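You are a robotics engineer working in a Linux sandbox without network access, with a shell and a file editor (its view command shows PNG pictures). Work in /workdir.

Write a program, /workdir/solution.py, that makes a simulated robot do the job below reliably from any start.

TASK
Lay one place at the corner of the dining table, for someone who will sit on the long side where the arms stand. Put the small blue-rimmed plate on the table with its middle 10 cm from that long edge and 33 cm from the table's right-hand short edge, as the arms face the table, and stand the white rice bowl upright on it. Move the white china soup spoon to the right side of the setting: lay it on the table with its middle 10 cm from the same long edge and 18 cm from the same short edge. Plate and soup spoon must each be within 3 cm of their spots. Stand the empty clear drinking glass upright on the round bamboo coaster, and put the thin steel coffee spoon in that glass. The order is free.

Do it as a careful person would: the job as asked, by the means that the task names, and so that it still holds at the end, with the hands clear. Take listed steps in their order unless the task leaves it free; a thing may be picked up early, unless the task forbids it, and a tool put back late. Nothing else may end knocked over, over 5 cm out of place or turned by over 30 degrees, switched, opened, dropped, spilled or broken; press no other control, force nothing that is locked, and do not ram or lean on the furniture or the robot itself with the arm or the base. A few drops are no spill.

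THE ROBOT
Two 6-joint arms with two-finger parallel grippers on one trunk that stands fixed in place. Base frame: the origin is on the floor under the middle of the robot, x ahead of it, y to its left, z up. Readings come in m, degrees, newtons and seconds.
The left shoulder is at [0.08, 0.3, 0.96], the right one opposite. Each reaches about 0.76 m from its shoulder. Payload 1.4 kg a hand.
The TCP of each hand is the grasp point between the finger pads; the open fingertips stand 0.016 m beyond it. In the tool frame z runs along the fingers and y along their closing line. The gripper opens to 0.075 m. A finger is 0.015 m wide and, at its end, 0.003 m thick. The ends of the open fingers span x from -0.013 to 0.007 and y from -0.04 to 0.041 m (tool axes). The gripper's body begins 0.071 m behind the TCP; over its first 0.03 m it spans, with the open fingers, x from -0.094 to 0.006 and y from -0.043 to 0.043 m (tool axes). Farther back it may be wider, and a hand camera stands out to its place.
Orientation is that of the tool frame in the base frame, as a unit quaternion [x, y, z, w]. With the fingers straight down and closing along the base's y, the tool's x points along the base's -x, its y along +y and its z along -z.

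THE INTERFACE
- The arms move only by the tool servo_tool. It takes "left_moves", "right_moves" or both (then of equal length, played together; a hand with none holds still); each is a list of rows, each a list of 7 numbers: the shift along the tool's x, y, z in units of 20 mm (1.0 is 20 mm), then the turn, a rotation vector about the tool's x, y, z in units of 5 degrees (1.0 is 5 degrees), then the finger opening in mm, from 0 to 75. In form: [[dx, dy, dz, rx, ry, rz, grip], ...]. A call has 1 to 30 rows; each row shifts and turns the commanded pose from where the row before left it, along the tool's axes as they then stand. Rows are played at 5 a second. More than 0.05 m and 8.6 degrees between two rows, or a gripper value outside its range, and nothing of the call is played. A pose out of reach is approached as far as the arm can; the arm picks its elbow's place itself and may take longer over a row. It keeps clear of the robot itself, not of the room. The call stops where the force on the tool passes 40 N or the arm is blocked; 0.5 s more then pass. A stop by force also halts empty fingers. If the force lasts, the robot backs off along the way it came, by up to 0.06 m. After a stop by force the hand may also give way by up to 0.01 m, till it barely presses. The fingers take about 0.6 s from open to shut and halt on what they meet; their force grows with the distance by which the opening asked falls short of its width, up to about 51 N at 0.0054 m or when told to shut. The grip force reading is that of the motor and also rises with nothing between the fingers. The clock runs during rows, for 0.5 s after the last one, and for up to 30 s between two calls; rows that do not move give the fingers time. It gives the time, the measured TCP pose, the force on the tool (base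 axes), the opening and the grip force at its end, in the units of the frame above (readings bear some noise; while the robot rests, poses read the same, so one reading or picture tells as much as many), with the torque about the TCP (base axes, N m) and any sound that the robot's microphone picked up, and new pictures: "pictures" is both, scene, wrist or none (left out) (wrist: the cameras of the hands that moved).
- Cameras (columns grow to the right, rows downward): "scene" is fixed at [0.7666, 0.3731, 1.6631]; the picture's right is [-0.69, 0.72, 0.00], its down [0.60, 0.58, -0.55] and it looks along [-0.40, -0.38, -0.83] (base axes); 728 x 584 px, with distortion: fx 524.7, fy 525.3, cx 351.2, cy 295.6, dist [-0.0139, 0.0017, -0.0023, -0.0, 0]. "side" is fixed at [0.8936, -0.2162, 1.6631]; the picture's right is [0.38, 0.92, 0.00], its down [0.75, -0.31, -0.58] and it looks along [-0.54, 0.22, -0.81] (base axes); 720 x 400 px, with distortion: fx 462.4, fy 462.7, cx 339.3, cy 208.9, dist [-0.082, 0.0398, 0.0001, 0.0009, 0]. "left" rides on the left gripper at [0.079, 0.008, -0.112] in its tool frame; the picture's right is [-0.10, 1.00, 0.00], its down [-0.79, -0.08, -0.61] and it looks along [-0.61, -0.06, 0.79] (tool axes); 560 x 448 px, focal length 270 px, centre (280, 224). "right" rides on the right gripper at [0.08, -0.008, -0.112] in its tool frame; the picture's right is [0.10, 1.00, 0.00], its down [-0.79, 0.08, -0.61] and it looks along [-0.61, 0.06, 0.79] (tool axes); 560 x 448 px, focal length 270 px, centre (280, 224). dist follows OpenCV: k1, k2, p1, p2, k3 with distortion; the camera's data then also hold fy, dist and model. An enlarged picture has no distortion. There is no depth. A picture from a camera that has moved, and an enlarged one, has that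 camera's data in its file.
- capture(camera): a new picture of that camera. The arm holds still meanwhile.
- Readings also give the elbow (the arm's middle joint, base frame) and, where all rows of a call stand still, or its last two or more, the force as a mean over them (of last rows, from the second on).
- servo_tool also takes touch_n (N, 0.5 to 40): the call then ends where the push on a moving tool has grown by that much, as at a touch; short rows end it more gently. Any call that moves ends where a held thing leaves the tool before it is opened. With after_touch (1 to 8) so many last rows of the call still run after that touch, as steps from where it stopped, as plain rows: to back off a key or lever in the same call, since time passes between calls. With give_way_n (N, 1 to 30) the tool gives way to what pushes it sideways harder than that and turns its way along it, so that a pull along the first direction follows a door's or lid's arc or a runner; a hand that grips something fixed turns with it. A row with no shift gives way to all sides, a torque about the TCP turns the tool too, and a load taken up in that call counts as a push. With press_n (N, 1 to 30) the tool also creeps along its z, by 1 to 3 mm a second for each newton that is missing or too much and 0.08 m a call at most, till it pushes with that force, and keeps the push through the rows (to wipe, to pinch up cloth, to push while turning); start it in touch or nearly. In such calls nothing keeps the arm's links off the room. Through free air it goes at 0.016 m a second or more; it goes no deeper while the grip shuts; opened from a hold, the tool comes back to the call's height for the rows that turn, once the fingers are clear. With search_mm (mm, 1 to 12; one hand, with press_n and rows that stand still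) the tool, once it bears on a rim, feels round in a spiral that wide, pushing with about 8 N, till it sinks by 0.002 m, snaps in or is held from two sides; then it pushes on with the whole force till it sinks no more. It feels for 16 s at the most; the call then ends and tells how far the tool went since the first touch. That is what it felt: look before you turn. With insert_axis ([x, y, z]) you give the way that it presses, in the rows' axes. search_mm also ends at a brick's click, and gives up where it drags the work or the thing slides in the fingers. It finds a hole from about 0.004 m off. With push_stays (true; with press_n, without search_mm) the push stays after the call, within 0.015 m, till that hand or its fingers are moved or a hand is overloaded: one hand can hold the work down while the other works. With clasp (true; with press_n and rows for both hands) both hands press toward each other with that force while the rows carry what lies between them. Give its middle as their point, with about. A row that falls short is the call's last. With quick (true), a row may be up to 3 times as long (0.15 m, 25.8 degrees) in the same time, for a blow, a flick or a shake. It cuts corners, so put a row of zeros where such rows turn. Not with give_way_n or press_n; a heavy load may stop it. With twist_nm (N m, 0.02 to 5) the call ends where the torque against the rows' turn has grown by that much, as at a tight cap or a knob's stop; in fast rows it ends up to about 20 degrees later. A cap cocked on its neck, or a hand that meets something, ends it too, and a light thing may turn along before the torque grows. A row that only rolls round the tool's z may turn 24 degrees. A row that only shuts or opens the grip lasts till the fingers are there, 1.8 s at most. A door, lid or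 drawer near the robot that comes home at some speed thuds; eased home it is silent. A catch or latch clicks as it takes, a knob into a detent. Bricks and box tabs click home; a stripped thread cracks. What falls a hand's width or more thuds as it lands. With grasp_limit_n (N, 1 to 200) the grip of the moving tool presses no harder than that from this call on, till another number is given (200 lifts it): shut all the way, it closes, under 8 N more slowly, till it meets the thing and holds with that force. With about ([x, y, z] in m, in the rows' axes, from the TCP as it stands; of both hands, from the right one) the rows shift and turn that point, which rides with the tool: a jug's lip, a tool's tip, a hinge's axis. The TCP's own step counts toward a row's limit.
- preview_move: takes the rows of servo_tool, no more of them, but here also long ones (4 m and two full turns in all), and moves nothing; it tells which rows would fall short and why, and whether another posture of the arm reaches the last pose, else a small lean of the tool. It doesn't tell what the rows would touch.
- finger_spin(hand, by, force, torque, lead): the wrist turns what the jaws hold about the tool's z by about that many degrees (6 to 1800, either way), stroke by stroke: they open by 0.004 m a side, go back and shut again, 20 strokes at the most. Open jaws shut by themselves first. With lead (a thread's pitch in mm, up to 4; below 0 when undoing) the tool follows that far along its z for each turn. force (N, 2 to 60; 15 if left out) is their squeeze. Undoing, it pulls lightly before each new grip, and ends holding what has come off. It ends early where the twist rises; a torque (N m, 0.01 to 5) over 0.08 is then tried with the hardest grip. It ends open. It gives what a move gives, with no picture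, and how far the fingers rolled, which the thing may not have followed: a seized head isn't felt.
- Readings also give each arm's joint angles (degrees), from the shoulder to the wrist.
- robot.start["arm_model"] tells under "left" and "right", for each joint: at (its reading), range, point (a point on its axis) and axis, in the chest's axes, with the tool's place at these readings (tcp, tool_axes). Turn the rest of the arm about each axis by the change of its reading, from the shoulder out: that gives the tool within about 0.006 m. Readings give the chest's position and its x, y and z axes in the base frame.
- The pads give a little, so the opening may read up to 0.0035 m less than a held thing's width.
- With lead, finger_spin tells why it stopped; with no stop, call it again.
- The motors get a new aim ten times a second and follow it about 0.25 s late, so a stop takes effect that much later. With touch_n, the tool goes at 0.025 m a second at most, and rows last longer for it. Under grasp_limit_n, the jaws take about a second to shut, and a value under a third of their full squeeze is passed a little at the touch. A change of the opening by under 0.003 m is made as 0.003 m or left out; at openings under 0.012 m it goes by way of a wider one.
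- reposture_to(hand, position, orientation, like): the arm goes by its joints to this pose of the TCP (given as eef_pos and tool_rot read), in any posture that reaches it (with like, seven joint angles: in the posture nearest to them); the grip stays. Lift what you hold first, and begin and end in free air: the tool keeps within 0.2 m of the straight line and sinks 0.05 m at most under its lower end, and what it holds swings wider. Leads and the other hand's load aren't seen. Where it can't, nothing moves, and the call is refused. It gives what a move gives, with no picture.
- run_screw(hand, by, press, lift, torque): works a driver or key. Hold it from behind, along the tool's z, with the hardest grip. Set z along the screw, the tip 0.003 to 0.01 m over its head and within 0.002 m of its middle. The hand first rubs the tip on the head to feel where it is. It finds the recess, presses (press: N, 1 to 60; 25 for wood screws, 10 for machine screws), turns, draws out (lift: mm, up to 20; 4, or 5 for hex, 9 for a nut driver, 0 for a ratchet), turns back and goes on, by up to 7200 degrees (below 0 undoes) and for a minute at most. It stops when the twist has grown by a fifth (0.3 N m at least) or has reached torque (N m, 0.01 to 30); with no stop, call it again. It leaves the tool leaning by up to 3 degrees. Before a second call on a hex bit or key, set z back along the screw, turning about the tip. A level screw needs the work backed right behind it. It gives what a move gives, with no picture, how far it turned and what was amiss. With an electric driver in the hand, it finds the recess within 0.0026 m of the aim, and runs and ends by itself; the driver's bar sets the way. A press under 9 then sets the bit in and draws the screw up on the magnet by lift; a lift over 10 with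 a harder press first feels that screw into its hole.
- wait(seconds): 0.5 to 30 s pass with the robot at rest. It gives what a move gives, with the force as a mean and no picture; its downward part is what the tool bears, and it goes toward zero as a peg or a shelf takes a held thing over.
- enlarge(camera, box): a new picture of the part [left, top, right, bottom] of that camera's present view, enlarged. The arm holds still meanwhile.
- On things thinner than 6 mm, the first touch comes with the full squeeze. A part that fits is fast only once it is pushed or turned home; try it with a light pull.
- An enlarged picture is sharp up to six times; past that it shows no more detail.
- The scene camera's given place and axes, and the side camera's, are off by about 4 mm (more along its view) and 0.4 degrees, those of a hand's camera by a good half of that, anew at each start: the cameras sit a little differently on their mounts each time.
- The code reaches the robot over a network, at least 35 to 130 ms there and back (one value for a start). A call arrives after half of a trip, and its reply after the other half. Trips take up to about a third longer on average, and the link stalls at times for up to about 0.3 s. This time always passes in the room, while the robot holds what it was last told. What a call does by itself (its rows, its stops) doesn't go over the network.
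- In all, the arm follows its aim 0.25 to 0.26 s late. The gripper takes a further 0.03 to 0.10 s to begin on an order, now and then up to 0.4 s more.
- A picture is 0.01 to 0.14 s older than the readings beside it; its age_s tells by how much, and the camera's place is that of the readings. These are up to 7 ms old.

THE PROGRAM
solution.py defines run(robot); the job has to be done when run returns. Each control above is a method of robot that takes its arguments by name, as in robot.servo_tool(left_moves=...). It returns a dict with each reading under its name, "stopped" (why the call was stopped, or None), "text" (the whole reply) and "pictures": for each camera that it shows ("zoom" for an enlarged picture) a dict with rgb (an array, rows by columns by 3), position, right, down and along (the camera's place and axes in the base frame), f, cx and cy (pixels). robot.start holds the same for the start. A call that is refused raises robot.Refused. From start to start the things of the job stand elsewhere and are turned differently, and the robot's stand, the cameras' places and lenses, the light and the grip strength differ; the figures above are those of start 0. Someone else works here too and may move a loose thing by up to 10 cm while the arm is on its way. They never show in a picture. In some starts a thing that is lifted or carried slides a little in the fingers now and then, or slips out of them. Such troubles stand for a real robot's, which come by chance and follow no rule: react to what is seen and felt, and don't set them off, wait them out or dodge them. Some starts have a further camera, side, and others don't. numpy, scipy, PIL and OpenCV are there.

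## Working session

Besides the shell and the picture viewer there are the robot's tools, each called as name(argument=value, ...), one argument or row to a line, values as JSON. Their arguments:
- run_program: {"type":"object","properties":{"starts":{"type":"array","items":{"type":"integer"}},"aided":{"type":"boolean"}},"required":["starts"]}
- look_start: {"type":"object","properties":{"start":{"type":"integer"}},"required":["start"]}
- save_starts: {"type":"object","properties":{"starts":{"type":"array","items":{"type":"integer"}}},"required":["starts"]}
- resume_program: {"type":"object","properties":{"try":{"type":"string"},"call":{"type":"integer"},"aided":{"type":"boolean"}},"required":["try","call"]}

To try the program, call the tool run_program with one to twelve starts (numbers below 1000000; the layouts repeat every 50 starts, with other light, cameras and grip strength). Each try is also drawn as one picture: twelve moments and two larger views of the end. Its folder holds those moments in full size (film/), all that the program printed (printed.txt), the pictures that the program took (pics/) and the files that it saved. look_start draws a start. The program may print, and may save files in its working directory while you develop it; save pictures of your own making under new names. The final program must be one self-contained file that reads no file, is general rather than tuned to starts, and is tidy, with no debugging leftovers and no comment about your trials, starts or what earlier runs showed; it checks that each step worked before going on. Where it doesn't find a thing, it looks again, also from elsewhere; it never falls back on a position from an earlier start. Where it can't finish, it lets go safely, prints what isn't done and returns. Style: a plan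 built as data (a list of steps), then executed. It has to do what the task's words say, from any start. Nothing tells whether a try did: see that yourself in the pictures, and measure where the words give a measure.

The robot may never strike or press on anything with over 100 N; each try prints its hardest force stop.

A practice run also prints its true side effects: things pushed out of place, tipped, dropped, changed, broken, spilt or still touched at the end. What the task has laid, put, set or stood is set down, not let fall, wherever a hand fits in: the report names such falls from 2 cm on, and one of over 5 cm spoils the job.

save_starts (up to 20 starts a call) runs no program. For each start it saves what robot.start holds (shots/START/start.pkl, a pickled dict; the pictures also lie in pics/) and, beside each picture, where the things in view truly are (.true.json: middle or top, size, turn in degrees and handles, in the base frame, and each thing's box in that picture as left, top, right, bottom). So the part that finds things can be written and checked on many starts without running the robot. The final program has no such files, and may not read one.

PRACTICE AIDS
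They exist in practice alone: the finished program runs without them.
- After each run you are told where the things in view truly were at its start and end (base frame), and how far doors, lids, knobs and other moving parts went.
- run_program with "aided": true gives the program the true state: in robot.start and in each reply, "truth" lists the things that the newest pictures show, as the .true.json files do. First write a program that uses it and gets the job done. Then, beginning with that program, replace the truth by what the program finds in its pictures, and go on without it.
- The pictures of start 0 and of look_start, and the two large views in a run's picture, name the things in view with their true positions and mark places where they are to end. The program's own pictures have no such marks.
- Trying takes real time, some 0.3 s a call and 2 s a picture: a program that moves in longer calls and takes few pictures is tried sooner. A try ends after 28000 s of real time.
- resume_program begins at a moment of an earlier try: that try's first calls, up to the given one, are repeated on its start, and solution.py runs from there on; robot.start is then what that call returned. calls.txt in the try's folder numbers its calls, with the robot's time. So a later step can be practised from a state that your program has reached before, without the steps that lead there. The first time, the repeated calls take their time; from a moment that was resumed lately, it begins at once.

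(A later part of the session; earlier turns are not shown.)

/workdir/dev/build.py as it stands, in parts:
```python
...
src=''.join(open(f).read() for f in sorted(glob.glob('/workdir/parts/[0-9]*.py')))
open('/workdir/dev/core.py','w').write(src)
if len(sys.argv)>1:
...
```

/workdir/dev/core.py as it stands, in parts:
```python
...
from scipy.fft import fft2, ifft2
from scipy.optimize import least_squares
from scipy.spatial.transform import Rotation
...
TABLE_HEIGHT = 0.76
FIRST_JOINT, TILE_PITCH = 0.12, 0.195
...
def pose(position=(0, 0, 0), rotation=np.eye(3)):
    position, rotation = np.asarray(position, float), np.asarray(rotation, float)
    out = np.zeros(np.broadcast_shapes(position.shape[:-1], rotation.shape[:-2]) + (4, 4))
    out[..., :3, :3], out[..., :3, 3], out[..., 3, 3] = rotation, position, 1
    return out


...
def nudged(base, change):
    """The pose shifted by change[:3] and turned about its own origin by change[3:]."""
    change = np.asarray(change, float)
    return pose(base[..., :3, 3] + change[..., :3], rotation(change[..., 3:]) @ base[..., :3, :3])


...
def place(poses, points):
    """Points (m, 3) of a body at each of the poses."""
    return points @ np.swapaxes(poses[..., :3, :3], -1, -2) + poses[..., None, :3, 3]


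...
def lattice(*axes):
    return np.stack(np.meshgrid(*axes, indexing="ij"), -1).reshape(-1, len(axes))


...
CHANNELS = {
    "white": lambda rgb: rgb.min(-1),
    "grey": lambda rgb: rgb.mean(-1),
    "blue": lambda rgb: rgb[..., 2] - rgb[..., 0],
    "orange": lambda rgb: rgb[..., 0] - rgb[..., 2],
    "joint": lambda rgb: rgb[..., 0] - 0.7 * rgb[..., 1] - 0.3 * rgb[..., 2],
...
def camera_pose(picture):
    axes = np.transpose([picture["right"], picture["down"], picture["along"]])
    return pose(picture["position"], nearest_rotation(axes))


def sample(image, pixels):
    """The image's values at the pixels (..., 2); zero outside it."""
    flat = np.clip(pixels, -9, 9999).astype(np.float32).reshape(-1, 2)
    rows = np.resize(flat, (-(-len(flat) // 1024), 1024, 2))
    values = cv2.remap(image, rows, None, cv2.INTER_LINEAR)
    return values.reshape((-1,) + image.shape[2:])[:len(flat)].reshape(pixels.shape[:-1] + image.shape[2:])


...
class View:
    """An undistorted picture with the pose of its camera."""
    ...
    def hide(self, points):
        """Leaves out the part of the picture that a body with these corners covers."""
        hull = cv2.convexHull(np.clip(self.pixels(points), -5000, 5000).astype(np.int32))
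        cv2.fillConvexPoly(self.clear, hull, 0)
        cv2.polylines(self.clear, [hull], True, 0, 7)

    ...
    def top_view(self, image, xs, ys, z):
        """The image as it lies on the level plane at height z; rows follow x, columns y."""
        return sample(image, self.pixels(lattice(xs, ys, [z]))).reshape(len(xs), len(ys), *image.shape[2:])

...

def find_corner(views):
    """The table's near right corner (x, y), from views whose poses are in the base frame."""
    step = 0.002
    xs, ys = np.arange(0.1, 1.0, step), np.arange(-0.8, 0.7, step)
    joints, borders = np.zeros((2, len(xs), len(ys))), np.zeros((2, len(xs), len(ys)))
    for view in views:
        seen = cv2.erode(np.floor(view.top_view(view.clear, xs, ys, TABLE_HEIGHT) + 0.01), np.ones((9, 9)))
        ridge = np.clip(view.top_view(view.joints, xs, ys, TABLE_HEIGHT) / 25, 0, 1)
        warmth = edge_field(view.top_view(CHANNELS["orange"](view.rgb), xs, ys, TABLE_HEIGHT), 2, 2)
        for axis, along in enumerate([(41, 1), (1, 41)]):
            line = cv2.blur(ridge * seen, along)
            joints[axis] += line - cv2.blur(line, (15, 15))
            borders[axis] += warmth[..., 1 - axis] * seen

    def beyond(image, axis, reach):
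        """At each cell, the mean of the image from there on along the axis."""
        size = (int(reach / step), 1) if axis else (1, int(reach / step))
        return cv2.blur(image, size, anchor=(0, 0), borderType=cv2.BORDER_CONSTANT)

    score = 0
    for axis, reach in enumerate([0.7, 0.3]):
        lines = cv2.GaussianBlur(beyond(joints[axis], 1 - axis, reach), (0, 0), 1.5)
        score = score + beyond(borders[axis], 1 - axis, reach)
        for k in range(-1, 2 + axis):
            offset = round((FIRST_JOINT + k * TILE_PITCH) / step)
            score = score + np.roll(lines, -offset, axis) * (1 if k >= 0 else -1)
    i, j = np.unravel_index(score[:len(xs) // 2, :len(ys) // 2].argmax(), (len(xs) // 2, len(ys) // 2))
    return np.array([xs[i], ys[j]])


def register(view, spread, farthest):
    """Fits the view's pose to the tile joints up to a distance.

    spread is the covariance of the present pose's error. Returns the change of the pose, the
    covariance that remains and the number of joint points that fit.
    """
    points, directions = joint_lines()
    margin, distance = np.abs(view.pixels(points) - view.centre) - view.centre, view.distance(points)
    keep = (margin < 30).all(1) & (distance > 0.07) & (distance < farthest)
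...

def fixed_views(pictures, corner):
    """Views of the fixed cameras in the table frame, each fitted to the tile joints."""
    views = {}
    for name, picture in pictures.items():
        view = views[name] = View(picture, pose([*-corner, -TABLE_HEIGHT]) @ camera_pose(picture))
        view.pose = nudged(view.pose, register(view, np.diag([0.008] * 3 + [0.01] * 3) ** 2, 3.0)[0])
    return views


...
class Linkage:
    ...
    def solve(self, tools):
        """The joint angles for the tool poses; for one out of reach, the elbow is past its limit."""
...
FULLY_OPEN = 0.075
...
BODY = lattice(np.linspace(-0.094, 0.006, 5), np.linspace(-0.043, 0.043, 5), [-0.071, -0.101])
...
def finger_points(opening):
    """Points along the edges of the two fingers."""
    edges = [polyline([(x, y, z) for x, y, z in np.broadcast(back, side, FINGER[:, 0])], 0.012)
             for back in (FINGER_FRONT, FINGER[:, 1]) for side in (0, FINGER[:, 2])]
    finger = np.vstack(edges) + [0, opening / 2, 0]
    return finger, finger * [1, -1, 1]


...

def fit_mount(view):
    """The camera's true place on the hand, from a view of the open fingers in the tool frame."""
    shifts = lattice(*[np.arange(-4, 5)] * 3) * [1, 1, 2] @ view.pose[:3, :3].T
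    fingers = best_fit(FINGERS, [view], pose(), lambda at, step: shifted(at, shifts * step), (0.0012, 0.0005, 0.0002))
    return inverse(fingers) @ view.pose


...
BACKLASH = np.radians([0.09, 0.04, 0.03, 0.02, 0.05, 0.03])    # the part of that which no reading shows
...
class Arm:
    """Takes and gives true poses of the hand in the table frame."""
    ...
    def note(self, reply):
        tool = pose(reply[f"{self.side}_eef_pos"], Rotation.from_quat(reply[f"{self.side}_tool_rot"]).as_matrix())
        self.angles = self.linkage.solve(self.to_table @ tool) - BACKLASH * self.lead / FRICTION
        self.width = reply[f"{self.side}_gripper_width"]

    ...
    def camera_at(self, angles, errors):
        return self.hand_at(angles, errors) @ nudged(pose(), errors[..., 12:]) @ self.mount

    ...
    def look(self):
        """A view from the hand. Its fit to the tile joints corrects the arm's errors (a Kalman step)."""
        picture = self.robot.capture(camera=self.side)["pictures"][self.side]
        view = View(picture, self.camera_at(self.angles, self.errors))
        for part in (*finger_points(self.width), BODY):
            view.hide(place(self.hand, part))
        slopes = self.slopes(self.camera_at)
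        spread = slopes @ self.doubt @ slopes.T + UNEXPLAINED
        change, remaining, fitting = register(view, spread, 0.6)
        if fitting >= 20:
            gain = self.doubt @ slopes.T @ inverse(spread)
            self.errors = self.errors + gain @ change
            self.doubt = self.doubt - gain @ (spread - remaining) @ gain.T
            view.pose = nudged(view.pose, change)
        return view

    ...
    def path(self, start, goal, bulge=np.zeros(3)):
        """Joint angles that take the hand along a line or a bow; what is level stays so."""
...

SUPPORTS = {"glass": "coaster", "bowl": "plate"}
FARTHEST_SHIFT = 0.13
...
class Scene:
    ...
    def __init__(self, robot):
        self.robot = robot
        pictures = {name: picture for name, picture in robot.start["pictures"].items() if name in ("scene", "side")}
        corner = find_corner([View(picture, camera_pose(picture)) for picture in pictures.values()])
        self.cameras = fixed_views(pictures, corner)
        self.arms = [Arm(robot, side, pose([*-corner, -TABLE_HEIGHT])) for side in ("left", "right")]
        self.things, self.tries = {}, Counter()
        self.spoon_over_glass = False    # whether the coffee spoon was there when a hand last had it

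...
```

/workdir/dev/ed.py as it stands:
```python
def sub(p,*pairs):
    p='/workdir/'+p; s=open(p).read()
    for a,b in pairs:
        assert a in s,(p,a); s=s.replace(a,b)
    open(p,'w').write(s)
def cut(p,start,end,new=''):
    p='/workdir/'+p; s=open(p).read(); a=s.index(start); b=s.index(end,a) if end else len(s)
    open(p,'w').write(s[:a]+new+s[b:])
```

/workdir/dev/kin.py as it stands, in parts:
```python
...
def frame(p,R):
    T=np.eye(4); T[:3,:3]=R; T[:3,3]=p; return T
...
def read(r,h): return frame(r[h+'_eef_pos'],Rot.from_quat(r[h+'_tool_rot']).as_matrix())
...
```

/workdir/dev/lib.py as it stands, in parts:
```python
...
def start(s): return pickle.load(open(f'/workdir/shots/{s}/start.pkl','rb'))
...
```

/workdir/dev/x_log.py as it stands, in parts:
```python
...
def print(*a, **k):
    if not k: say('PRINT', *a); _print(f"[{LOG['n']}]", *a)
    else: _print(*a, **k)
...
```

```bash
cd /workdir && cat > /tmp/e.py <<'EOF'
import sys; sys.path.insert(0,'/workdir/dev')
from ed import *
cut('parts/2_view.py','def find_corner(views):','def register(','''def joint_phases(views):
    """The x and y, within one pitch, of a corner that fits the tile joints. The views are in the base frame."""
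    raster = np.arange(0.25, 1.0, 0.002), np.arange(-0.8, 0.7, 0.002)
    ridges = sum(np.clip(view.top_view(view.joints, *raster, TABLE_HEIGHT), 0, 25) for view in views)
    phases, found = np.arange(0, TILE_PITCH, 0.001), []
    for axis, places in enumerate(raster):
        profile = gaussian_filter1d(ridges.sum(1 - axis), 1.5) - gaussian_filter1d(ridges.sum(1 - axis), 5)
        joints = phases[:, None] + FIRST_JOINT + TILE_PITCH * np.arange(-6, 6)
        found.append(phases[np.interp(joints, places, profile, 0, 0).sum(1).argmax()])
    return np.array(found)


def corner_contrast(view, corner):
    """How much warmer in colour the tile at the corner is than what lies beyond its two outer sides."""
    def warmth(at):
        pixels = view.pixels(lattice(*[np.arange(0.015, FIRST_JOINT - 0.01, 0.005)] * 2, [0]) + [*at, TABLE_HEIGHT])
        seen = sample(view.clear, pixels) > 0.99
        return np.median(CHANNELS["orange"](sample(view.rgb, pixels)[seen])) if seen.any() else 0, seen.mean()

    inside, inside_seen = warmth(corner)
    return sum((inside - outside) * min(inside_seen, outside_seen, 0.3)
               for outside, outside_seen in map(warmth, corner - FIRST_JOINT * np.eye(2)))


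def find_corner(fixed, from_hands):
    """The table's near right corner (x, y), from views whose poses are in the base frame."""
    corners = joint_phases(fixed) + TILE_PITCH * lattice(np.arange(3), np.arange(-4, 0))
    return max(corners, key=lambda corner: sum(corner_contrast(view, corner) for view in fixed + from_hands))


''')
sub('parts/1_base.py',('from scipy.optimize','from scipy.ndimage import gaussian_filter1d\nfrom scipy.optimize'))
sub('parts/5_hand.py',('def fit_mount(view):','''def tool_pose(readings, side):
    return pose(readings[f"{side}_eef_pos"], Rotation.from_quat(readings[f"{side}_tool_rot"]).as_matrix())


def hand_view(picture, camera, hand, opening):
    """The view from a hand's camera, without the hand itself."""
    view = View(picture, camera)
    for part in (*finger_points(opening), BODY):
        view.hide(place(hand, part))
    return view


def fit_mount(view):'''))
sub('parts/6_arm.py',('''        tool = pose(reply[f"{self.side}_eef_pos"], Rotation.from_quat(reply[f"{self.side}_tool_rot"]).as_matrix())
        self.angles = self.linkage.solve(self.to_table @ tool) - BACKLASH''','''        self.angles = self.linkage.solve(self.to_table @ tool_pose(reply, self.side)) - BACKLASH'''),
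('''        view = View(picture, self.camera_at(self.angles, self.errors))
        for part in (*finger_points(self.width), BODY):
            view.hide(place(self.hand, part))
''','''        view = hand_view(picture, self.camera_at(self.angles, self.errors), self.hand, self.width)
'''))
sub('parts/7_scene.py',('''        pictures = {name: picture for name, picture in robot.start["pictures"].items() if name in ("scene", "side")}
        corner = find_corner([View(picture, camera_pose(picture)) for picture in pictures.values()])
        self.cameras = fixed_views(pictures, corner)
        self.arms = [Arm(robot, side, pose([*-corner, -TABLE_HEIGHT])) for side in ("left", "right")]
''','''        pictures = robot.start["pictures"]
        self.cameras = {name: View(pictures[name], camera_pose(pictures[name]))
                        for name in ("scene", "side") if name in pictures}
        from_hands = [hand_view(pictures[side], camera_pose(pictures[side]), tool_pose(robot.start, side), FULLY_OPEN)
                      for side in SIDES]
        to_table = pose([*-find_corner(list(self.cameras.values()), from_hands), -TABLE_HEIGHT])
        for view in self.cameras.values():
            view.pose = to_table @ view.pose
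            view.pose = nudged(view.pose, register(view, FIXED_SPREAD, 3.0)[0])
        self.arms = [Arm(robot, side, to_table) for side in SIDES]
'''),('SUPPORTS = {','''SIDES = "left", "right"
FIXED_SPREAD = np.diag([0.008] * 3 + [0.01] * 3) ** 2    # of a fixed camera's given pose
SUPPORTS = {'''))
s=open('/workdir/parts/2_view.py').read(); i=s.index('def fixed_views'); open('/workdir/parts/2_view.py','w').write(s[:i])
EOF
python /tmp/e.py; python dev/build.py; grep -n "fixed_views\|find_corner" dev/*.py parts/* | grep -v core.py
cat > dev/t_corner.py <<'EOF'
import sys,time,os; sys.path.insert(0,'/workdir/dev')
import lib
from core import *
np.set_printoptions(precision=1,suppress=True,linewidth=200)
E={}
for s in sorted(int(s) for s in os.listdir('/workdir/shots')):
    d=lib.start(s); c=lib.corner(s); P=d['pictures']
    H=[hand_view(P[k],camera_pose(P[k]),tool_pose(d,k),FULLY_OPEN) for k in SIDES]
    V={k:View(P[k],camera_pose(P[k])) for k in ('scene','side')}
    for ks in(['scene'],['side'],['scene','side']):
        e=(find_corner([V[k] for k in ks],H)-c)*1e3; E.setdefault('+'.join(ks),[]).append(e)
        if abs(e).max()>17: print(s,ks,e)
for k,e in E.items(): print(k,len(e),np.std(e,0),np.abs(e).max(0))
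EOF
time python dev/t_corner.py; cat dev/x_log.py
```

```text
dev/fitspoon.py:11:        p=r['pictures'][k]; v=fixed_views({k:p},c)[k]; last=v.pose@inverse(camera_pose(p))
dev/sol_009.py:200:def find_corner(views):
dev/sol_009.py:273:def fixed_views(pictures, corner):
dev/sol_009.py:791:        corner = find_corner([View(picture, camera_pose(picture)) for picture in pictures.values()])
dev/sol_009.py:792:        self.cameras = fixed_views(pictures, corner)
dev/sol_009.py:1349:wrap(None, 'find_corner', _corner)
dev/t_find.py:10:    V=list(fixed_views({k:d['pictures'][k] for k in cams},c).values())
dev/t_init.py:11:        e=(find_corner([View(P[k],camera_pose(P[k])) for k in ks])-c)*1e3; E.append(e)
dev/x_gather.py:32:    corner = find_corner([View(p, camera_pose(p)) for p in fixed.values()])
dev/x_gather.py:42:    for name, v in fixed_views(fixed, corner).items():
dev/x_log.py:45:wrap(None, 'find_corner', _corner)
parts/2_view.py:115:def find_corner(fixed, from_hands):
parts/7_scene.py:40:        to_table = pose([*-find_corner(list(self.cameras.values()), from_hands), -TABLE_HEIGHT])
parts/9_job.py:58:def follow_slide(arm, fixed_views):
parts/9_job.py:61:    views = [arm.look()], fixed_views
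scene 143 [5.4 6.5] [16. 16.]
side 143 [3.4 3.9] [ 9. 11.]
scene+side 143 [4.2 4.7] [14. 15.]


# ---- development logging (not part of the final program)
import pickle, sys, time, traceback
np.set_printoptions(precision=1, suppress=True, linewidth=220)
NAMES = {'plate':'small plate','bowl':'child rice bowl','coaster':'bamboo coaster','glass':'juice glass','soup spoon':'china spoon','coffee spoon':'coffee spoon'}
LOG = dict(views=[], sends=[], truth={}, n=0, t=0, corner=None, scene=None)
OUT = open('log.txt', 'w'); _print = print
def say(*a): _print(f"[{LOG['n']:3d} {LOG['t']:5.1f}]", *a, file=OUT, flush=True)
def callers(): return '<'.join([f.name for f in traceback.extract_stack()[::-1] if f.name not in ('callers', '_sent', 'send', 'play', 'follow', 'call', '_send', '_init', 'wrapped', '_look', '_zoom', '_follow', '_confirm', '_find', '_take', '<lambda>', '<listcomp>')][:3])
class Spy:
    def __init__(s, robot): s._r = robot; s.start = robot.start; s.Refused = robot.Refused; s.take(robot.start)
    def take(s, r):
        LOG['t'] = r.get('t', LOG['t']); LOG['last'] = r
        th = r.get('truth') or []
        if isinstance(th, dict): th = th.get('things', [])
        for t in th:
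            if t['name'] == 'garlic clove': continue
            if t['name'] == 'tea cup': t = dict(t, name=f"tea cup {round(t['yaw'] / 40)}")
            old = LOG['truth'].get(t['name']); LOG['truth'][t['name']] = dict(t, n=LOG['n'])
            held = [NAMES[a.load.name] for a in LOG['scene'].arms if a.load] if LOG['scene'] else []
            if old and t['name'] not in held and 'centre' in t and length(np.array(t['centre']) - old['centre']) > .004: say('MOVED', t['name'], f"since {old['n']}", (np.array(t['centre']) - old['centre']) * 1e3, 'yaw', old['yaw'], t['yaw'], 'tilt', t['tilt'])
        if r.get('stopped'): say('STOPPED', r['stopped'])
    def __getattr__(s, k):
        def call(**a):
            LOG['n'] += 1; r = getattr(s._r, k)(**a); s.take(r); return r
        return call
def true(name):
    t = LOG['truth'].get(NAMES[name])
    if not t or LOG['corner'] is None: return ''
    return f"true@{t['n']} {(np.array(t['centre']) - [*LOG['corner'], .76]) * 1e3} yaw {t['yaw']} tilt {t['tilt']} foot {(t['foot_top_z'][0]-.76)*1e3:.0f}"
def keep(tag, views):
    sc = LOG['scene']
    for v in views:
        LOG['views'].append(dict(tag=tag, n=LOG['n'], jpg=cv2.imencode('.png', v.rgb.astype(np.uint8))[1], pose=v.pose, focal=v.focal, centre=v.centre, clear=cv2.imencode('.png', v.clear.astype(np.uint8))[1],
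            things=dict(sc.things) if sc else {}, truth=dict(LOG['truth']), hands={a.side: (a.hand, a.load and (a.load.name, a.load.hand), a.width) for a in sc.arms} if sc else {}))
def wrap(cls, name, after):
    f = getattr(cls, name) if cls else globals()[name]
    def wrapped(*a, **k):
        r = f(*a, **k); after(r, *a, **k); return r
    if cls: setattr(cls, name, wrapped)
    else: globals()[name] = wrapped
def _corner(r, *a):
    t = LOG['truth'].get('bamboo coaster'); LOG['corner'] = np.round(np.array(t['centre'][:2]) - [.24, .36], 2) if t else r; say('corner', r * 1e3, LOG['corner'] * 1e3)
wrap(None, 'find_corner', _corner)
wrap(Scene, '__init__', lambda r, s, *a: LOG.update(scene=s))
def _follow(r, a, path, pace):
    miss = difference(a.hand_at(path[-1]), a.hand); f = LOG['last']
    LOG['sends'].append(dict(side=a.side, who=callers(), aim=a.aim, q=a.angles, lead=a.lead, sag=a.sag, droop=a.droop(a.angles), load=a.load and a.load.name, weight=a.load and a.load.weight, goal=path[-1], n=LOG['n']))
    say(a.side[0], callers(), 'at', a.hand[:3, 3] * 1e3, 'miss', miss[:3] * 1e3, np.degrees(miss[3:]), f'w {a.width*1e3:.1f}', 'F', f[a.side + '_ft_force'], *[f[k] for k in f if 'sound' in k or 'heard' in k])
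wrap(Arm, 'follow', _follow)
wrap(Arm, 'grip', lambda r, a, o, **k: say(a.side[0], 'grip', o, f'w {a.width*1e3:.1f}', 'N', LOG['last'][a.side + '_gripper_force'], 'at', a.hand[:3, 3] * 1e3))
def _reg(r, *a): LOG['reg'] = r
wrap(None, 'register', _reg)
def _look(v, a):
    c, C, n = LOG['reg']; say(a.side[0], 'look', n, 'change', c[:3] * 1e3, np.degrees(c[3:]), 'sd', np.sqrt(np.diag(C))[:3] * 1e3); keep('look ' + callers(), [v])
wrap(Arm, 'look', _look)
wrap(Scene, 'zoom', lambda r, s, *a: keep('zoom ' + callers(), r))
def _refine(r, shape, views, start, *a): LOG['refined'] = r
wrap(None, 'refine', _refine)
def _confirm(ok, s, n, views):
    w = LOG['refined']; say('   confirm', callers(), n, 'OK' if ok else 'NO', w[:3, 3] * 1e3, f'{heading(w[:3, 0]):.0f}', np.round([np.ravel(match(shape_at(n, w), v, w[None])) for v in views], 2).tolist(), true(n))
wrap(Scene, 'confirm', _confirm); wrap(Scene, 'shows', _confirm)
def _find(w, s, n, views, *a):
    if w is None: say('   find', n, None, true(n))
    else: say('   find', n, w[:3, 3] * 1e3, f'{heading(w[:3, 0]):.0f}', np.round(evidence(shape_at(n, w), views, w), 2).tolist(), true(n))
wrap(Scene, 'find', _find)
wrap(None, 'leaning_match', lambda r, *a: say('   leaning', f'{r[0]:.2f}', f'heading {heading(-r[1][:3, 2]):.0f} tilt {np.degrees(np.arcsin(r[1][2, 2])):.0f}', true('coffee spoon')))
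def print(*a, **k):
    if not k: say('PRINT', *a); _print(f"[{LOG['n']}]", *a)
    else: _print(*a, **k)
wrap(Scene, 'notice_moves', lambda r, *a: r and say('PRINT noticed a move'))
def _plan(m, s, name, pl):
    if m: say('PLAN', name, m.arm.side, f'cost {m.cost:.1f}', 'direct' if m.places is pl else 'RELAY', 'q', np.degrees(m.arm.angles_for(m.source @ GRIPS[name].hands[m.grip])), '->', np.degrees(m.arm.angles_for(m.target @ GRIPS[name].hands[m.grip])))
    else: say('PLAN', name, None)
wrap(None, 'plan_move', _plan)
_take = take
def take(scene, move):
    if move.name == 'coffee spoon' and not LOG.get('empty') and EMPTY_LOOKS:
        LOG['empty'] = 1; V = [v for a in scene.arms for v in look_from_above(scene, a, LOOKOUTS[0][a.side])]; scene.find_in_glass(scene.zoom() + V)
    _take(scene, move)
EMPTY_LOOKS = False
wrap(Arm, 'press', lambda r, a, d: say('   sank', f'{r*1e3:.1f}'))
HH = {'plate':.0113,'bowl':.028,'glass':.0427,'soup spoon':.009,'coffee spoon':.005}
def inhand(a):
    t = LOG['truth'].get(NAMES[a.load.name])
    if not t or LOG['corner'] is None: return np.zeros(3), -1
    c = np.array(t['centre']) - [*LOG['corner'], .76]
    return (place(inverse(a.hand), c[None])[0] - place(inverse(a.load.hand), HH[a.load.name] * UP[None])[0]) * 1e3, t['n']
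def _sent(r, a, rows, **k):
    if not (a.load and a.load.weight) or 'let_go' in callers(): LOG['off'] = np.zeros(3); return
    d, n = inhand(a)
    if n == LOG['n'] and length(d - LOG.get('off', 0)) > 7: say('TRUESLIDE', a.load.name, callers(), d, f'w {a.width*1e3:.1f}', true(a.load.name)); LOG['off'] = d
wrap(Arm, 'send', _sent)
def _agree(r, *a): LOG['agree'] = r
wrap(None, 'agreement', _agree)
_fs = follow_slide
def follow_slide(arm, views):
    before = inhand(arm)[0]; r = _fs(arm, views); after = inhand(arm)[0]; LOG['off'] = after
    say('SLIDE' if r else '   firm', arm.load.name, before, '->', after, f"best {LOG['agree'].max():.2f}"); return r
_run = run
def run(robot):
    try: _run(Spy(robot))
    finally: pickle.dump({k: LOG[k] for k in ('views', 'sends', 'corner')}, open('log.pkl', 'wb'))
real	0m15.721s
user	0m29.624s
sys	0m1.247s
```

```bash
cd /workdir; cat dev/x_drop.py dev/show.py; ls -d runs/028*; grep -v " look \| at \[" runs/028_start2017/log.txt | grep -i "coffee\|PRINT\|PLAN\|DROP" | sed 's/\[\[.*\]\]//; s/   */ /g' | cut -c1-220 | head -50
```

```text
# ---- development only: the hand loses its load at a random row of a carry
FAULT = {}
_send0 = Arm.send
def _send(a, rows, **k):
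    n = a.load and a.load.weight and a.load.name
    if not n or not FAULT.get(n) or not callers().startswith('put') or 'follow_slide' in callers(): return _send0(a, rows, **k)
    if FAULT[n][0] > len(rows): FAULT[n][0] -= len(rows); return _send0(a, rows, **k)
    part = rows[:FAULT[n].pop(0)].copy(); T = a.linkage.tool(a.aim)
    for r in part: T = T @ nudged(pose(), np.r_[r[:3] * .02, np.radians(r[3:6] * 5)])
    wide = min(75, GRIPS[n].opening * 1000 + 5); part[-2:, 6] = wide
    _send0(a, np.vstack([part, [[0] * 6 + [wide]] * 3])); a.aim = a.linkage.solve(T); a.opening = wide / 1000
    say('PRINT injected', n, 'at', (a.hand @ inverse(a.load.hand))[:3, 3] * 1e3)
    if SHAPES[n].round:
        g = GRIPS[n]; a.load.weight = 0; a.go(shifted(a.hand, (a.hand @ inverse(a.load.hand))[:3, :3] @ g.exits[a.load.grip]), BRISK)
    a.load.weight = 0
    raise Trouble('injected drop')
Arm.send = _send
_run4 = run
def run(robot):
    rng = np.random.default_rng(int(robot.start['pictures']['scene']['rgb'].sum()))
    FAULT.update(FAULTS(rng)); _run4(robot)
FAULTS = lambda rng: {'coffee spoon': [int(rng.integers(5, 45)), int(rng.integers(5, 30))], 'soup spoon': [int(rng.integers(3, 22))]}
import sys,pickle; sys.path.insert(0,'/workdir/dev')
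import lib
from core import *
def load(run):
    D=pickle.load(open(f'/workdir/runs/{run}/log.pkl','rb'))
    for e in D['views']:
        v=View.__new__(View); v.pose,v.focal,v.centre=e['pose'],e['focal'],e['centre']
        v.rgb=cv2.imdecode(e['jpg'],1).astype(np.float32); v.clear=cv2.imdecode(e['clear'],0).astype(np.float32); v._edges={}; e['view']=v
    return D
def draw(im,v,name,where,col,k=1):
    sh=SHAPES[name]
    if sh.faces_camera: where=where@pose(rotation=turn('z',heading(place(inverse(where),v.pose[None,:3,3])[0])))
    for st in sh.outline:
        for p in v.pixels(place(where,st.points))[::2]: cv2.circle(im,tuple(np.clip((p+.5)*k-.5,-9e3,9e3).round().astype(int).tolist()),1,col,-1)
def overlay(e,w=560):
    v=e['view']; k=w/v.rgb.shape[1]; im=cv2.resize(v.rgb,None,fx=k,fy=k,interpolation=cv2.INTER_AREA).astype(np.uint8)
    for n,where in e['things'].items(): draw(im,v,n,where,(0,255,0),k)
    for h,(T,ld,w) in e['hands'].items():
        if ld: draw(im,v,ld[0],T@inverse(ld[1]),(255,0,0),k)
    cv2.putText(im,f"{e['n']} {e['tag'][:14]}",(5,18),0,.55,(255,255,0),2)
    return im
if __name__=='__main__':
    D=load(sys.argv[1]); f=sys.argv[2].split(',')
    E=[e for e in D['views'] if any((x.isdigit() and int(x)==e['n']) or (not x.isdigit() and e['tag'].startswith(x)) for x in f)]
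    lib.save('g.png',lib.grid([overlay(e,int(sys.argv[4]) if len(sys.argv)>4 else 560) for e in E],int(sys.argv[3]) if len(sys.argv)>3 else 3))
runs/028_start2013
runs/028_start2015
runs/028_start2017
runs/028_start2019
runs/028_start2021
runs/028_start2023
[ 17 24.9] find coffee spoon [ 43.7 260.8 0. ] -119 [0.96, 0.93, 0.9, 0.61, 0.49] true@17 [ 44. 262. 5.] yaw -119.0 tilt 0 foot 0
[ 17 24.9] PLAN glass right cost 0.1 direct q [ 3.1 31.8 121.6 -26.3 87.5 -1. ] -> [29.9 65.1 54.9 6.9 89.7 0.8]
[ 30 41.4] confirm notice_moves<put<run coffee spoon OK [ 44.5 261.1 0. ] -119 true@30 [ 44. 262. 5.] yaw -119.0 tilt 0 foot 0
[ 34 44.3] confirm notice_moves<put<run coffee spoon OK [ 45.2 262.6 0. ] -119 true@34 [ 44. 262. 5.] yaw -119.0 tilt 0 foot 0
[ 38 47.8] confirm notice_moves<put<run coffee spoon OK [ 43.4 260.8 0. ] -120 true@38 [ 44. 262. 5.] yaw -119.0 tilt 0 foot 0
[ 42 51.1] confirm notice_moves<put<run coffee spoon OK [ 43.7 260.2 0. ] -118 true@42 [ 44. 262. 5.] yaw -119.0 tilt 0 foot 0
[ 46 54.0] confirm notice_moves<put<run coffee spoon OK [ 44.3 260.9 0. ] -118 true@46 [ 44. 262. 5.] yaw -119.0 tilt 0 foot 0
[ 56 71.5] confirm survey<run<run coffee spoon OK [ 44.5 261.1 0. ] -119 true@56 [ 44. 262. 5.] yaw -119.0 tilt 0 foot 0
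[ 56 71.5] PLAN coffee spoon right cost 0.3 direct q [ 35. 62.1 55. 55.1 87.4 -25.8] -> [ 29.7 54. 87. -47.3 89.8 1. ]
[ 61 84.2] confirm take<take<run coffee spoon OK [ 44.5 261.4 0. ] -119 true@61 [ 44. 262. 5.] yaw -119.0 tilt 0 foot 0
[ 63 86.5] confirm take<take<run coffee spoon OK [ 44.2 261.9 0. ] -119 true@63 [ 44. 262. 5.] yaw -119.0 tilt 0 foot 0
[ 69 92.1] firm coffee spoon [-0.7 0.8 -0.7] -> [-0.7 0.6 -0.8] best 1.08
[ 73 95.3] firm coffee spoon [-0. 1.1 -1. ] -> [-0.1 1. -0.9] best 0.83
[ 74 99.9] TRUESLIDE coffee spoon put<run<run [113.4 -29.3 114.7] w 30.7 true@74 [280. 282. 3.] yaw 159.0 tilt 177 foot -6
[ 74 99.9] PRINT injected drop
[ 92 127.0] find coffee spoon None true@92 [280. 282. 3.] yaw 159.0 tilt 177 foot -6
[ 92 127.0] find coffee spoon [278.6 281.7 9.1] 160 [0.8, 0.68, 0.66, 0.58, 0.47, 0.46] true@92 [280. 282. 3.] yaw 159.0 tilt 177 foot -6
[ 92 127.0] PLAN coffee spoon None
[ 92 127.0] PLAN soup spoon right cost 1.1 direct q [ 45.6 64.3 55.9 25.3 62.9 -36. ] -> [ 19.2 32.2 120.3 -15.7 90.7 1.7]
[108 166.8] confirm notice_moves<put<run coffee spoon OK [280.3 280.5 9.1] 158 true@108 [280. 282. 3.] yaw 159.0 tilt 177 foot -6
[109 169.7] PRINT injected drop
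[116 181.4] confirm survey<run<run coffee spoon OK [280.6 280.5 9.1] 159 true@116 [280. 282. 3.] yaw 159.0 tilt 177 foot -6
[128 199.4] PLAN coffee spoon None
[128 199.4] PLAN soup spoon right cost 0.9 direct q [ 45.5 63.9 54.5 30.7 66.8 -35.8] -> [ 19.2 33.4 114.7 -6.2 90.5 1.7]
[141 232.4] confirm notice_moves<put<run coffee spoon OK [280.9 280.2 9.1] 158 true@141 [280. 282. 3.] yaw 159.0 tilt 177 foot -6
[145 235.4] confirm notice_moves<put<run coffee spoon OK [280.3 280.5 9.1] 158 true@145 [280. 282. 3.] yaw 159.0 tilt 177 foot -6
[149 239.0] confirm notice_moves<put<run coffee spoon OK [280.6 280.5 9.1] 159 true@149 [280. 282. 3.] yaw 159.0 tilt 177 foot -6
[153 241.8] confirm notice_moves<put<run coffee spoon OK [280.6 280.2 9.1] 158 true@153 [280. 282. 3.] yaw 159.0 tilt 177 foot -6
[163 258.0] confirm survey<run<run coffee spoon OK [280.6 280.5 9.1] 159 true@163 [280. 282. 3.] yaw 159.0 tilt 177 foot -6
[163 258.0] PLAN coffee spoon None
[163 258.0] PLAN plate left cost 0.9 direct q [ 4.8 48.9 129.1 -58.5 91.3 85.6] -> [ 30.5 47.3 135.4 -63.4 92.7 86.6]
[176 287.4] confirm notice_moves<put<run coffee spoon OK [280.6 280.2 9.1] 159 true@176 [280. 282. 3.] yaw 159.0 tilt 177 foot -6
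[180 290.9] confirm notice_moves<put<run coffee spoon OK [280.6 280.5 9.1] 159 true@180 [280. 282. 3.] yaw 159.0 tilt 177 foot -6
[184 294.4] confirm notice_moves<put<run coffee spoon OK [280.6 280.2 9.1] 158 true@184 [280. 282. 3.] yaw 159.0 tilt 177 foot -6
[194 310.8] confirm survey<run<run coffee spoon OK [280.6 280.5 9.1] 159 true@194 [280. 282. 3.] yaw 159.0 tilt 177 foot -6
[194 310.8] PLAN coffee spoon None
[194 310.8] PLAN bowl right cost 1.5 direct q [ 17.9 47.7 81. 28.4 87.8 -95.1] -> [ 38.8 38.4 95.4 22.9 90.5 -86.6]
[207 342.6] confirm notice_moves<put<run coffee spoon OK [280.9 280.2 9.1] 159 true@207 [280. 282. 3.] yaw 159.0 tilt 177 foot -6
[211 345.3] confirm notice_moves<put<run coffee spoon OK [280.9 280.2 9.1] 159 true@211 [280. 282. 3.] yaw 159.0 tilt 177 foot -6
[215 349.1] confirm notice_moves<put<run coffee spoon OK [280.6 280.2 9.1] 158 true@215 [280. 282. 3.] yaw 159.0 tilt 177 foot -6
[219 351.9] confirm notice_moves<put<run coffee spoon OK [280.6 280.2 9.1] 158 true@219 [280. 282. 3.] yaw 159.0 tilt 177 foot -6
[223 353.9] confirm notice_moves<put<run coffee spoon OK [280.3 280.5 9.1] 158 true@223 [280. 282. 3.] yaw 159.0 tilt 177 foot -6
[232 370.2] confirm survey<run<run coffee spoon OK [280.6 280.2 9.1] 159 true@232 [280. 282. 3.] yaw 159.0 tilt 177 foot -6
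[232 370.2] PLAN coffee spoon None
[232 370.2] PRINT Not done: put the coffee spoon in the glass
```

```bash
cd /workdir && grep -v " look \| at \[" runs/028_start2023/log.txt | grep -i "coffee\|PRINT\|PLAN\|DROP" | sed 's/\[\[.*\]\]//; s/   */ /g' | cut -c1-220 | head -50
```

```text
[ 17 23.3] find coffee spoon [ 97.7 366.5 0. ] 2 [0.93, 0.92, 0.92, 0.86, 0.83, 0.8] true@17 [ 97. 367. 5.] yaw 1.0 tilt 0 foot 0
[ 17 23.3] PLAN glass right cost 0.1 direct q [ 2. 30.6 123.5 -26.8 87.1 -0.6] -> [ 35. 45.6 92.9 -11.5 89.3 1.5]
[ 33 43.0] confirm notice_moves<put<run coffee spoon OK [ 98.7 366. 0. ] 1 true@33 [ 97. 367. 5.] yaw 1.0 tilt 0 foot 0
[ 37 46.1] confirm notice_moves<put<run coffee spoon OK [ 98.8 366. 0. ] 1 true@37 [ 97. 367. 5.] yaw 1.0 tilt 0 foot 0
[ 41 49.3] confirm notice_moves<put<run coffee spoon OK [ 99. 366. 0.] 1 true@41 [ 97. 367. 5.] yaw 1.0 tilt 0 foot 0
[ 45 52.4] confirm notice_moves<put<run coffee spoon OK [ 98.8 366.5 0. ] 1 true@45 [ 97. 367. 5.] yaw 1.0 tilt 0 foot 0
[ 49 55.4] confirm notice_moves<put<run coffee spoon OK [ 97.7 366.2 0. ] 2 true@49 [ 97. 367. 5.] yaw 1.0 tilt 0 foot 0
[ 59 71.7] confirm survey<run<run coffee spoon OK [ 97.6 366.5 0. ] 2 true@59 [ 97. 367. 5.] yaw 1.0 tilt 0 foot 0
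[ 59 71.7] PLAN coffee spoon left cost 1.4 direct q [ 42.4 35.2 106. 23.4 102.5 41.9] -> [ 45.9 60.4 60.4 45.8 145.8 -105.4]
[ 64 82.2] confirm take<take<run coffee spoon OK [ 98.1 366.2 0. ] 1 true@64 [ 97. 367. 5.] yaw 1.0 tilt 0 foot 0
[ 66 84.4] confirm take<take<run coffee spoon OK [ 96.6 366.2 0. ] 1 true@66 [ 97. 367. 5.] yaw 1.0 tilt 0 foot 0
[ 72 89.8] firm coffee spoon [ 0.5 0.1 -0.8] -> [ 0.4 0.3 -0.8] best 1.19
[ 76 92.9] firm coffee spoon [ 0.6 -0.1 -0.7] -> [ 0.6 0. -0.8] best 1.20
[ 80 96.6] firm coffee spoon [ 0.5 0.4 -0.6] -> [ 0.6 0.5 -0.6] best 0.95
[ 84 100.5] firm coffee spoon [ 0.8 0.6 -0.6] -> [ 1. 0.5 -0.4] best 0.87
[ 85 103.9] TRUESLIDE coffee spoon put<run<run [-24.6 -90.7 163.6] w 30.7 true@85 [255. 568. 19.] yaw -127.0 tilt 170 foot 3
[ 85 103.9] PRINT injected drop
[103 130.2] find coffee spoon None true@103 [255. 568. 19.] yaw -127.0 tilt 170 foot 3
[103 130.2] find coffee spoon None true@103 [255. 568. 19.] yaw -127.0 tilt 170 foot 3
[115 149.9] find coffee spoon None true@115 [255. 568. 19.] yaw -127.0 tilt 170 foot 3
[115 149.9] find coffee spoon None true@115 [255. 568. 19.] yaw -127.0 tilt 170 foot 3
[115 149.9] PLAN soup spoon right cost 0.6 direct q [ 53.7 63.7 53.2 34.6 72.4 -30.4] -> [ 26.3 20.9 133. -6.2 97. 14.3]
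[138 179.4] PRINT injected drop
[157 205.3] find coffee spoon None true@157 [255. 568. 19.] yaw -127.0 tilt 170 foot 3
[157 205.3] find coffee spoon None true@157 [255. 568. 19.] yaw -127.0 tilt 170 foot 3
[169 226.2] find coffee spoon None true@169 [255. 568. 19.] yaw -127.0 tilt 170 foot 3
[169 226.2] find coffee spoon None true@169 [255. 568. 19.] yaw -127.0 tilt 170 foot 3
[169 226.2] PLAN soup spoon right cost 0.2 direct q [35.5 39. 97.6 30.4 90.9 5.9] -> [ 24.3 32.3 109.5 25.4 92.5 13.5]
[207 276.1] find coffee spoon None true@207 [255. 568. 19.] yaw -127.0 tilt 170 foot 3
[207 276.1] find coffee spoon None true@207 [255. 568. 19.] yaw -127.0 tilt 170 foot 3
[219 296.3] find coffee spoon None true@219 [255. 568. 19.] yaw -127.0 tilt 170 foot 3
[219 296.3] find coffee spoon None true@219 [255. 568. 19.] yaw -127.0 tilt 170 foot 3
[219 296.3] PLAN plate left cost 1.4 direct q [-10.3 44.2 146.9 -69. 59.4 71.6] -> [ 15.1 43.2 139.5 -53.5 45.7 59.7]
[228 310.4] MOVED coffee spoon since 227 [-3. -9. 4.] yaw -127.0 -128.0 tilt 168
[229 312.5] MOVED coffee spoon since 228 [-2. -3. 25.] yaw -128.0 -128.0 tilt 168
[233 315.5] MOVED coffee spoon since 232 [ -80. -120. 4.] yaw -128.0 -150.0 tilt 167
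[237 318.5] MOVED coffee spoon since 236 [ -37. -123. -4.] yaw -150.0 -166.0 tilt 170
[241 320.9] MOVED coffee spoon since 240 [ 1. 2. -24.] yaw -166.0 -166.0 tilt 170
[244 324.7] MOVED coffee spoon since 243 [-1. 2. -5.] yaw -165.0 -164.0 tilt 174
[261 349.0] find coffee spoon None true@261 [132. 317. 18.] yaw -164.0 tilt 174 foot 5
[261 349.0] find coffee spoon None true@261 [132. 317. 18.] yaw -164.0 tilt 174 foot 5
[273 369.4] find coffee spoon None true@273 [132. 317. 18.] yaw -164.0 tilt 174 foot 5
[273 369.4] find coffee spoon None true@273 [132. 317. 18.] yaw -164.0 tilt 174 foot 5
[273 369.4] PLAN bowl right cost 1.5 direct q [ 21.7 29.8 112.6 14.6 89.5 -90.6] -> [ 47.3 23.3 120.1 13.2 89.7 -89. ]
[324 430.6] find coffee spoon None true@324 [133. 313. 18.] yaw -162.0 tilt 173 foot 5
[324 430.6] find coffee spoon None true@324 [133. 313. 18.] yaw -162.0 tilt 173 foot 5
[336 451.1] find coffee spoon None true@336 [133. 313. 18.] yaw -162.0 tilt 173 foot 5
[336 451.1] find coffee spoon None true@336 [133. 313. 18.] yaw -162.0 tilt 173 foot 5
[336 451.1] PRINT Not done: put the coffee spoon in the glass
```

```bash
cd /workdir && sed -i 's/def follow_slide(arm, fixed_views):/def follow_slide(arm, fixed):/; s/views = \[arm.look()\], fixed_views/views = [arm.look()], fixed/' parts/9_job.py && python dev/build.py dev/x_log.py && cp -r parts /tmp/parts_029 && cat dev/rep.py dev/build.py
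```

```text
"""compact report: python dev/rep.py RUN..."""
import sys,glob,re; sys.path.insert(0,'/workdir/dev')
import pickle
from core import *
np.set_printoptions(precision=0,suppress=True,linewidth=200)
N={'plate':'small plate','bowl':'child rice bowl','coaster':'bamboo coaster','glass':'juice glass','soup spoon':'china spoon','coffee spoon':'coffee spoon'}
H={'plate':.0113,'bowl':.028,'glass':.0427,'soup spoon':.009,'coffee spoon':.005}
def f(v): return '('+' '.join(f'{x:.0f}' for x in v)+')'
def report(run):
    D=pickle.load(open(run+'/log.pkl','rb')); c=np.r_[D['corner'],.76]; out=[]
    puts=[e for e in D['views'] if e['tag'].startswith('zoom') and e['tag'].startswith('zoom put')]
    for e in [e for e in {e['n']:e for e in puts}.values() if not any(0<o['n']-e['n']<8 for o in puts)]:
        for side,(T,ld,w) in e['hands'].items():
            if not ld: continue
            t=e['truth'][N[ld[0]]]; pred=place(T@inverse(ld[1]),H[ld[0]]*UP[None])[0]; d=np.array(t['centre'])-c-pred
            fw=unit(np.r_[(pred-T[:3,3])[:2] if ld[0]!='coffee spoon' else T[:2,2],0]); B=np.array([fw,np.cross(UP,fw),UP])
            sd=[s for s in D['sends'] if s['n']>e['n'] and s['n']<e['n']+12 and s['who'].startswith('press')]
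            nxt=[o for o in D['views'] if o['n']>e['n']+3 and 'survey' in o['tag']]
            end=np.array(nxt[0]['truth'][N[ld[0]]]['centre'])-c-pred if nxt else np.zeros(3)
            tilt=np.degrees(np.arccos((T@inverse(ld[1]))[2,2]))
            out.append(f"{ld[0][:2]} {side[0]} w{w*1e3:.0f} in{f(B@d*1e3)} t{t['tilt']} n{len(sd)} end{f((B@end*1e3)[:2])}")
    lean=[l.split('leaning')[1][:5] for l in open(run+'/log.txt') if 'leaning' in l]
    print(run.split('/')[-1],' | '.join(out),'lean',*lean)
    for l in open(run+'/log.txt'):
        if re.search('PRINT|SLIDE|MOVED| NO |None',l) and 'notice' not in l and 'laid' not in l and 'find coffee spoon None' not in l and ' confirm ' not in l: print('     ',re.sub(' +',' ',l.strip())[:170])
for a in sys.argv[1:]:
    for run in sorted(glob.glob(f'/workdir/runs/{a}*'),key=lambda r:int(r.split('start')[-1])): report(run)
import glob,sys
src=''.join(open(f).read() for f in sorted(glob.glob('/workdir/parts/[0-9]*.py')))
open('/workdir/dev/core.py','w').write(src)
if len(sys.argv)>1:
    extra=''.join(open(f).read() for f in sys.argv[1:] if f!='final')
    open('/workdir/solution.py','w').write(src+extra)
```

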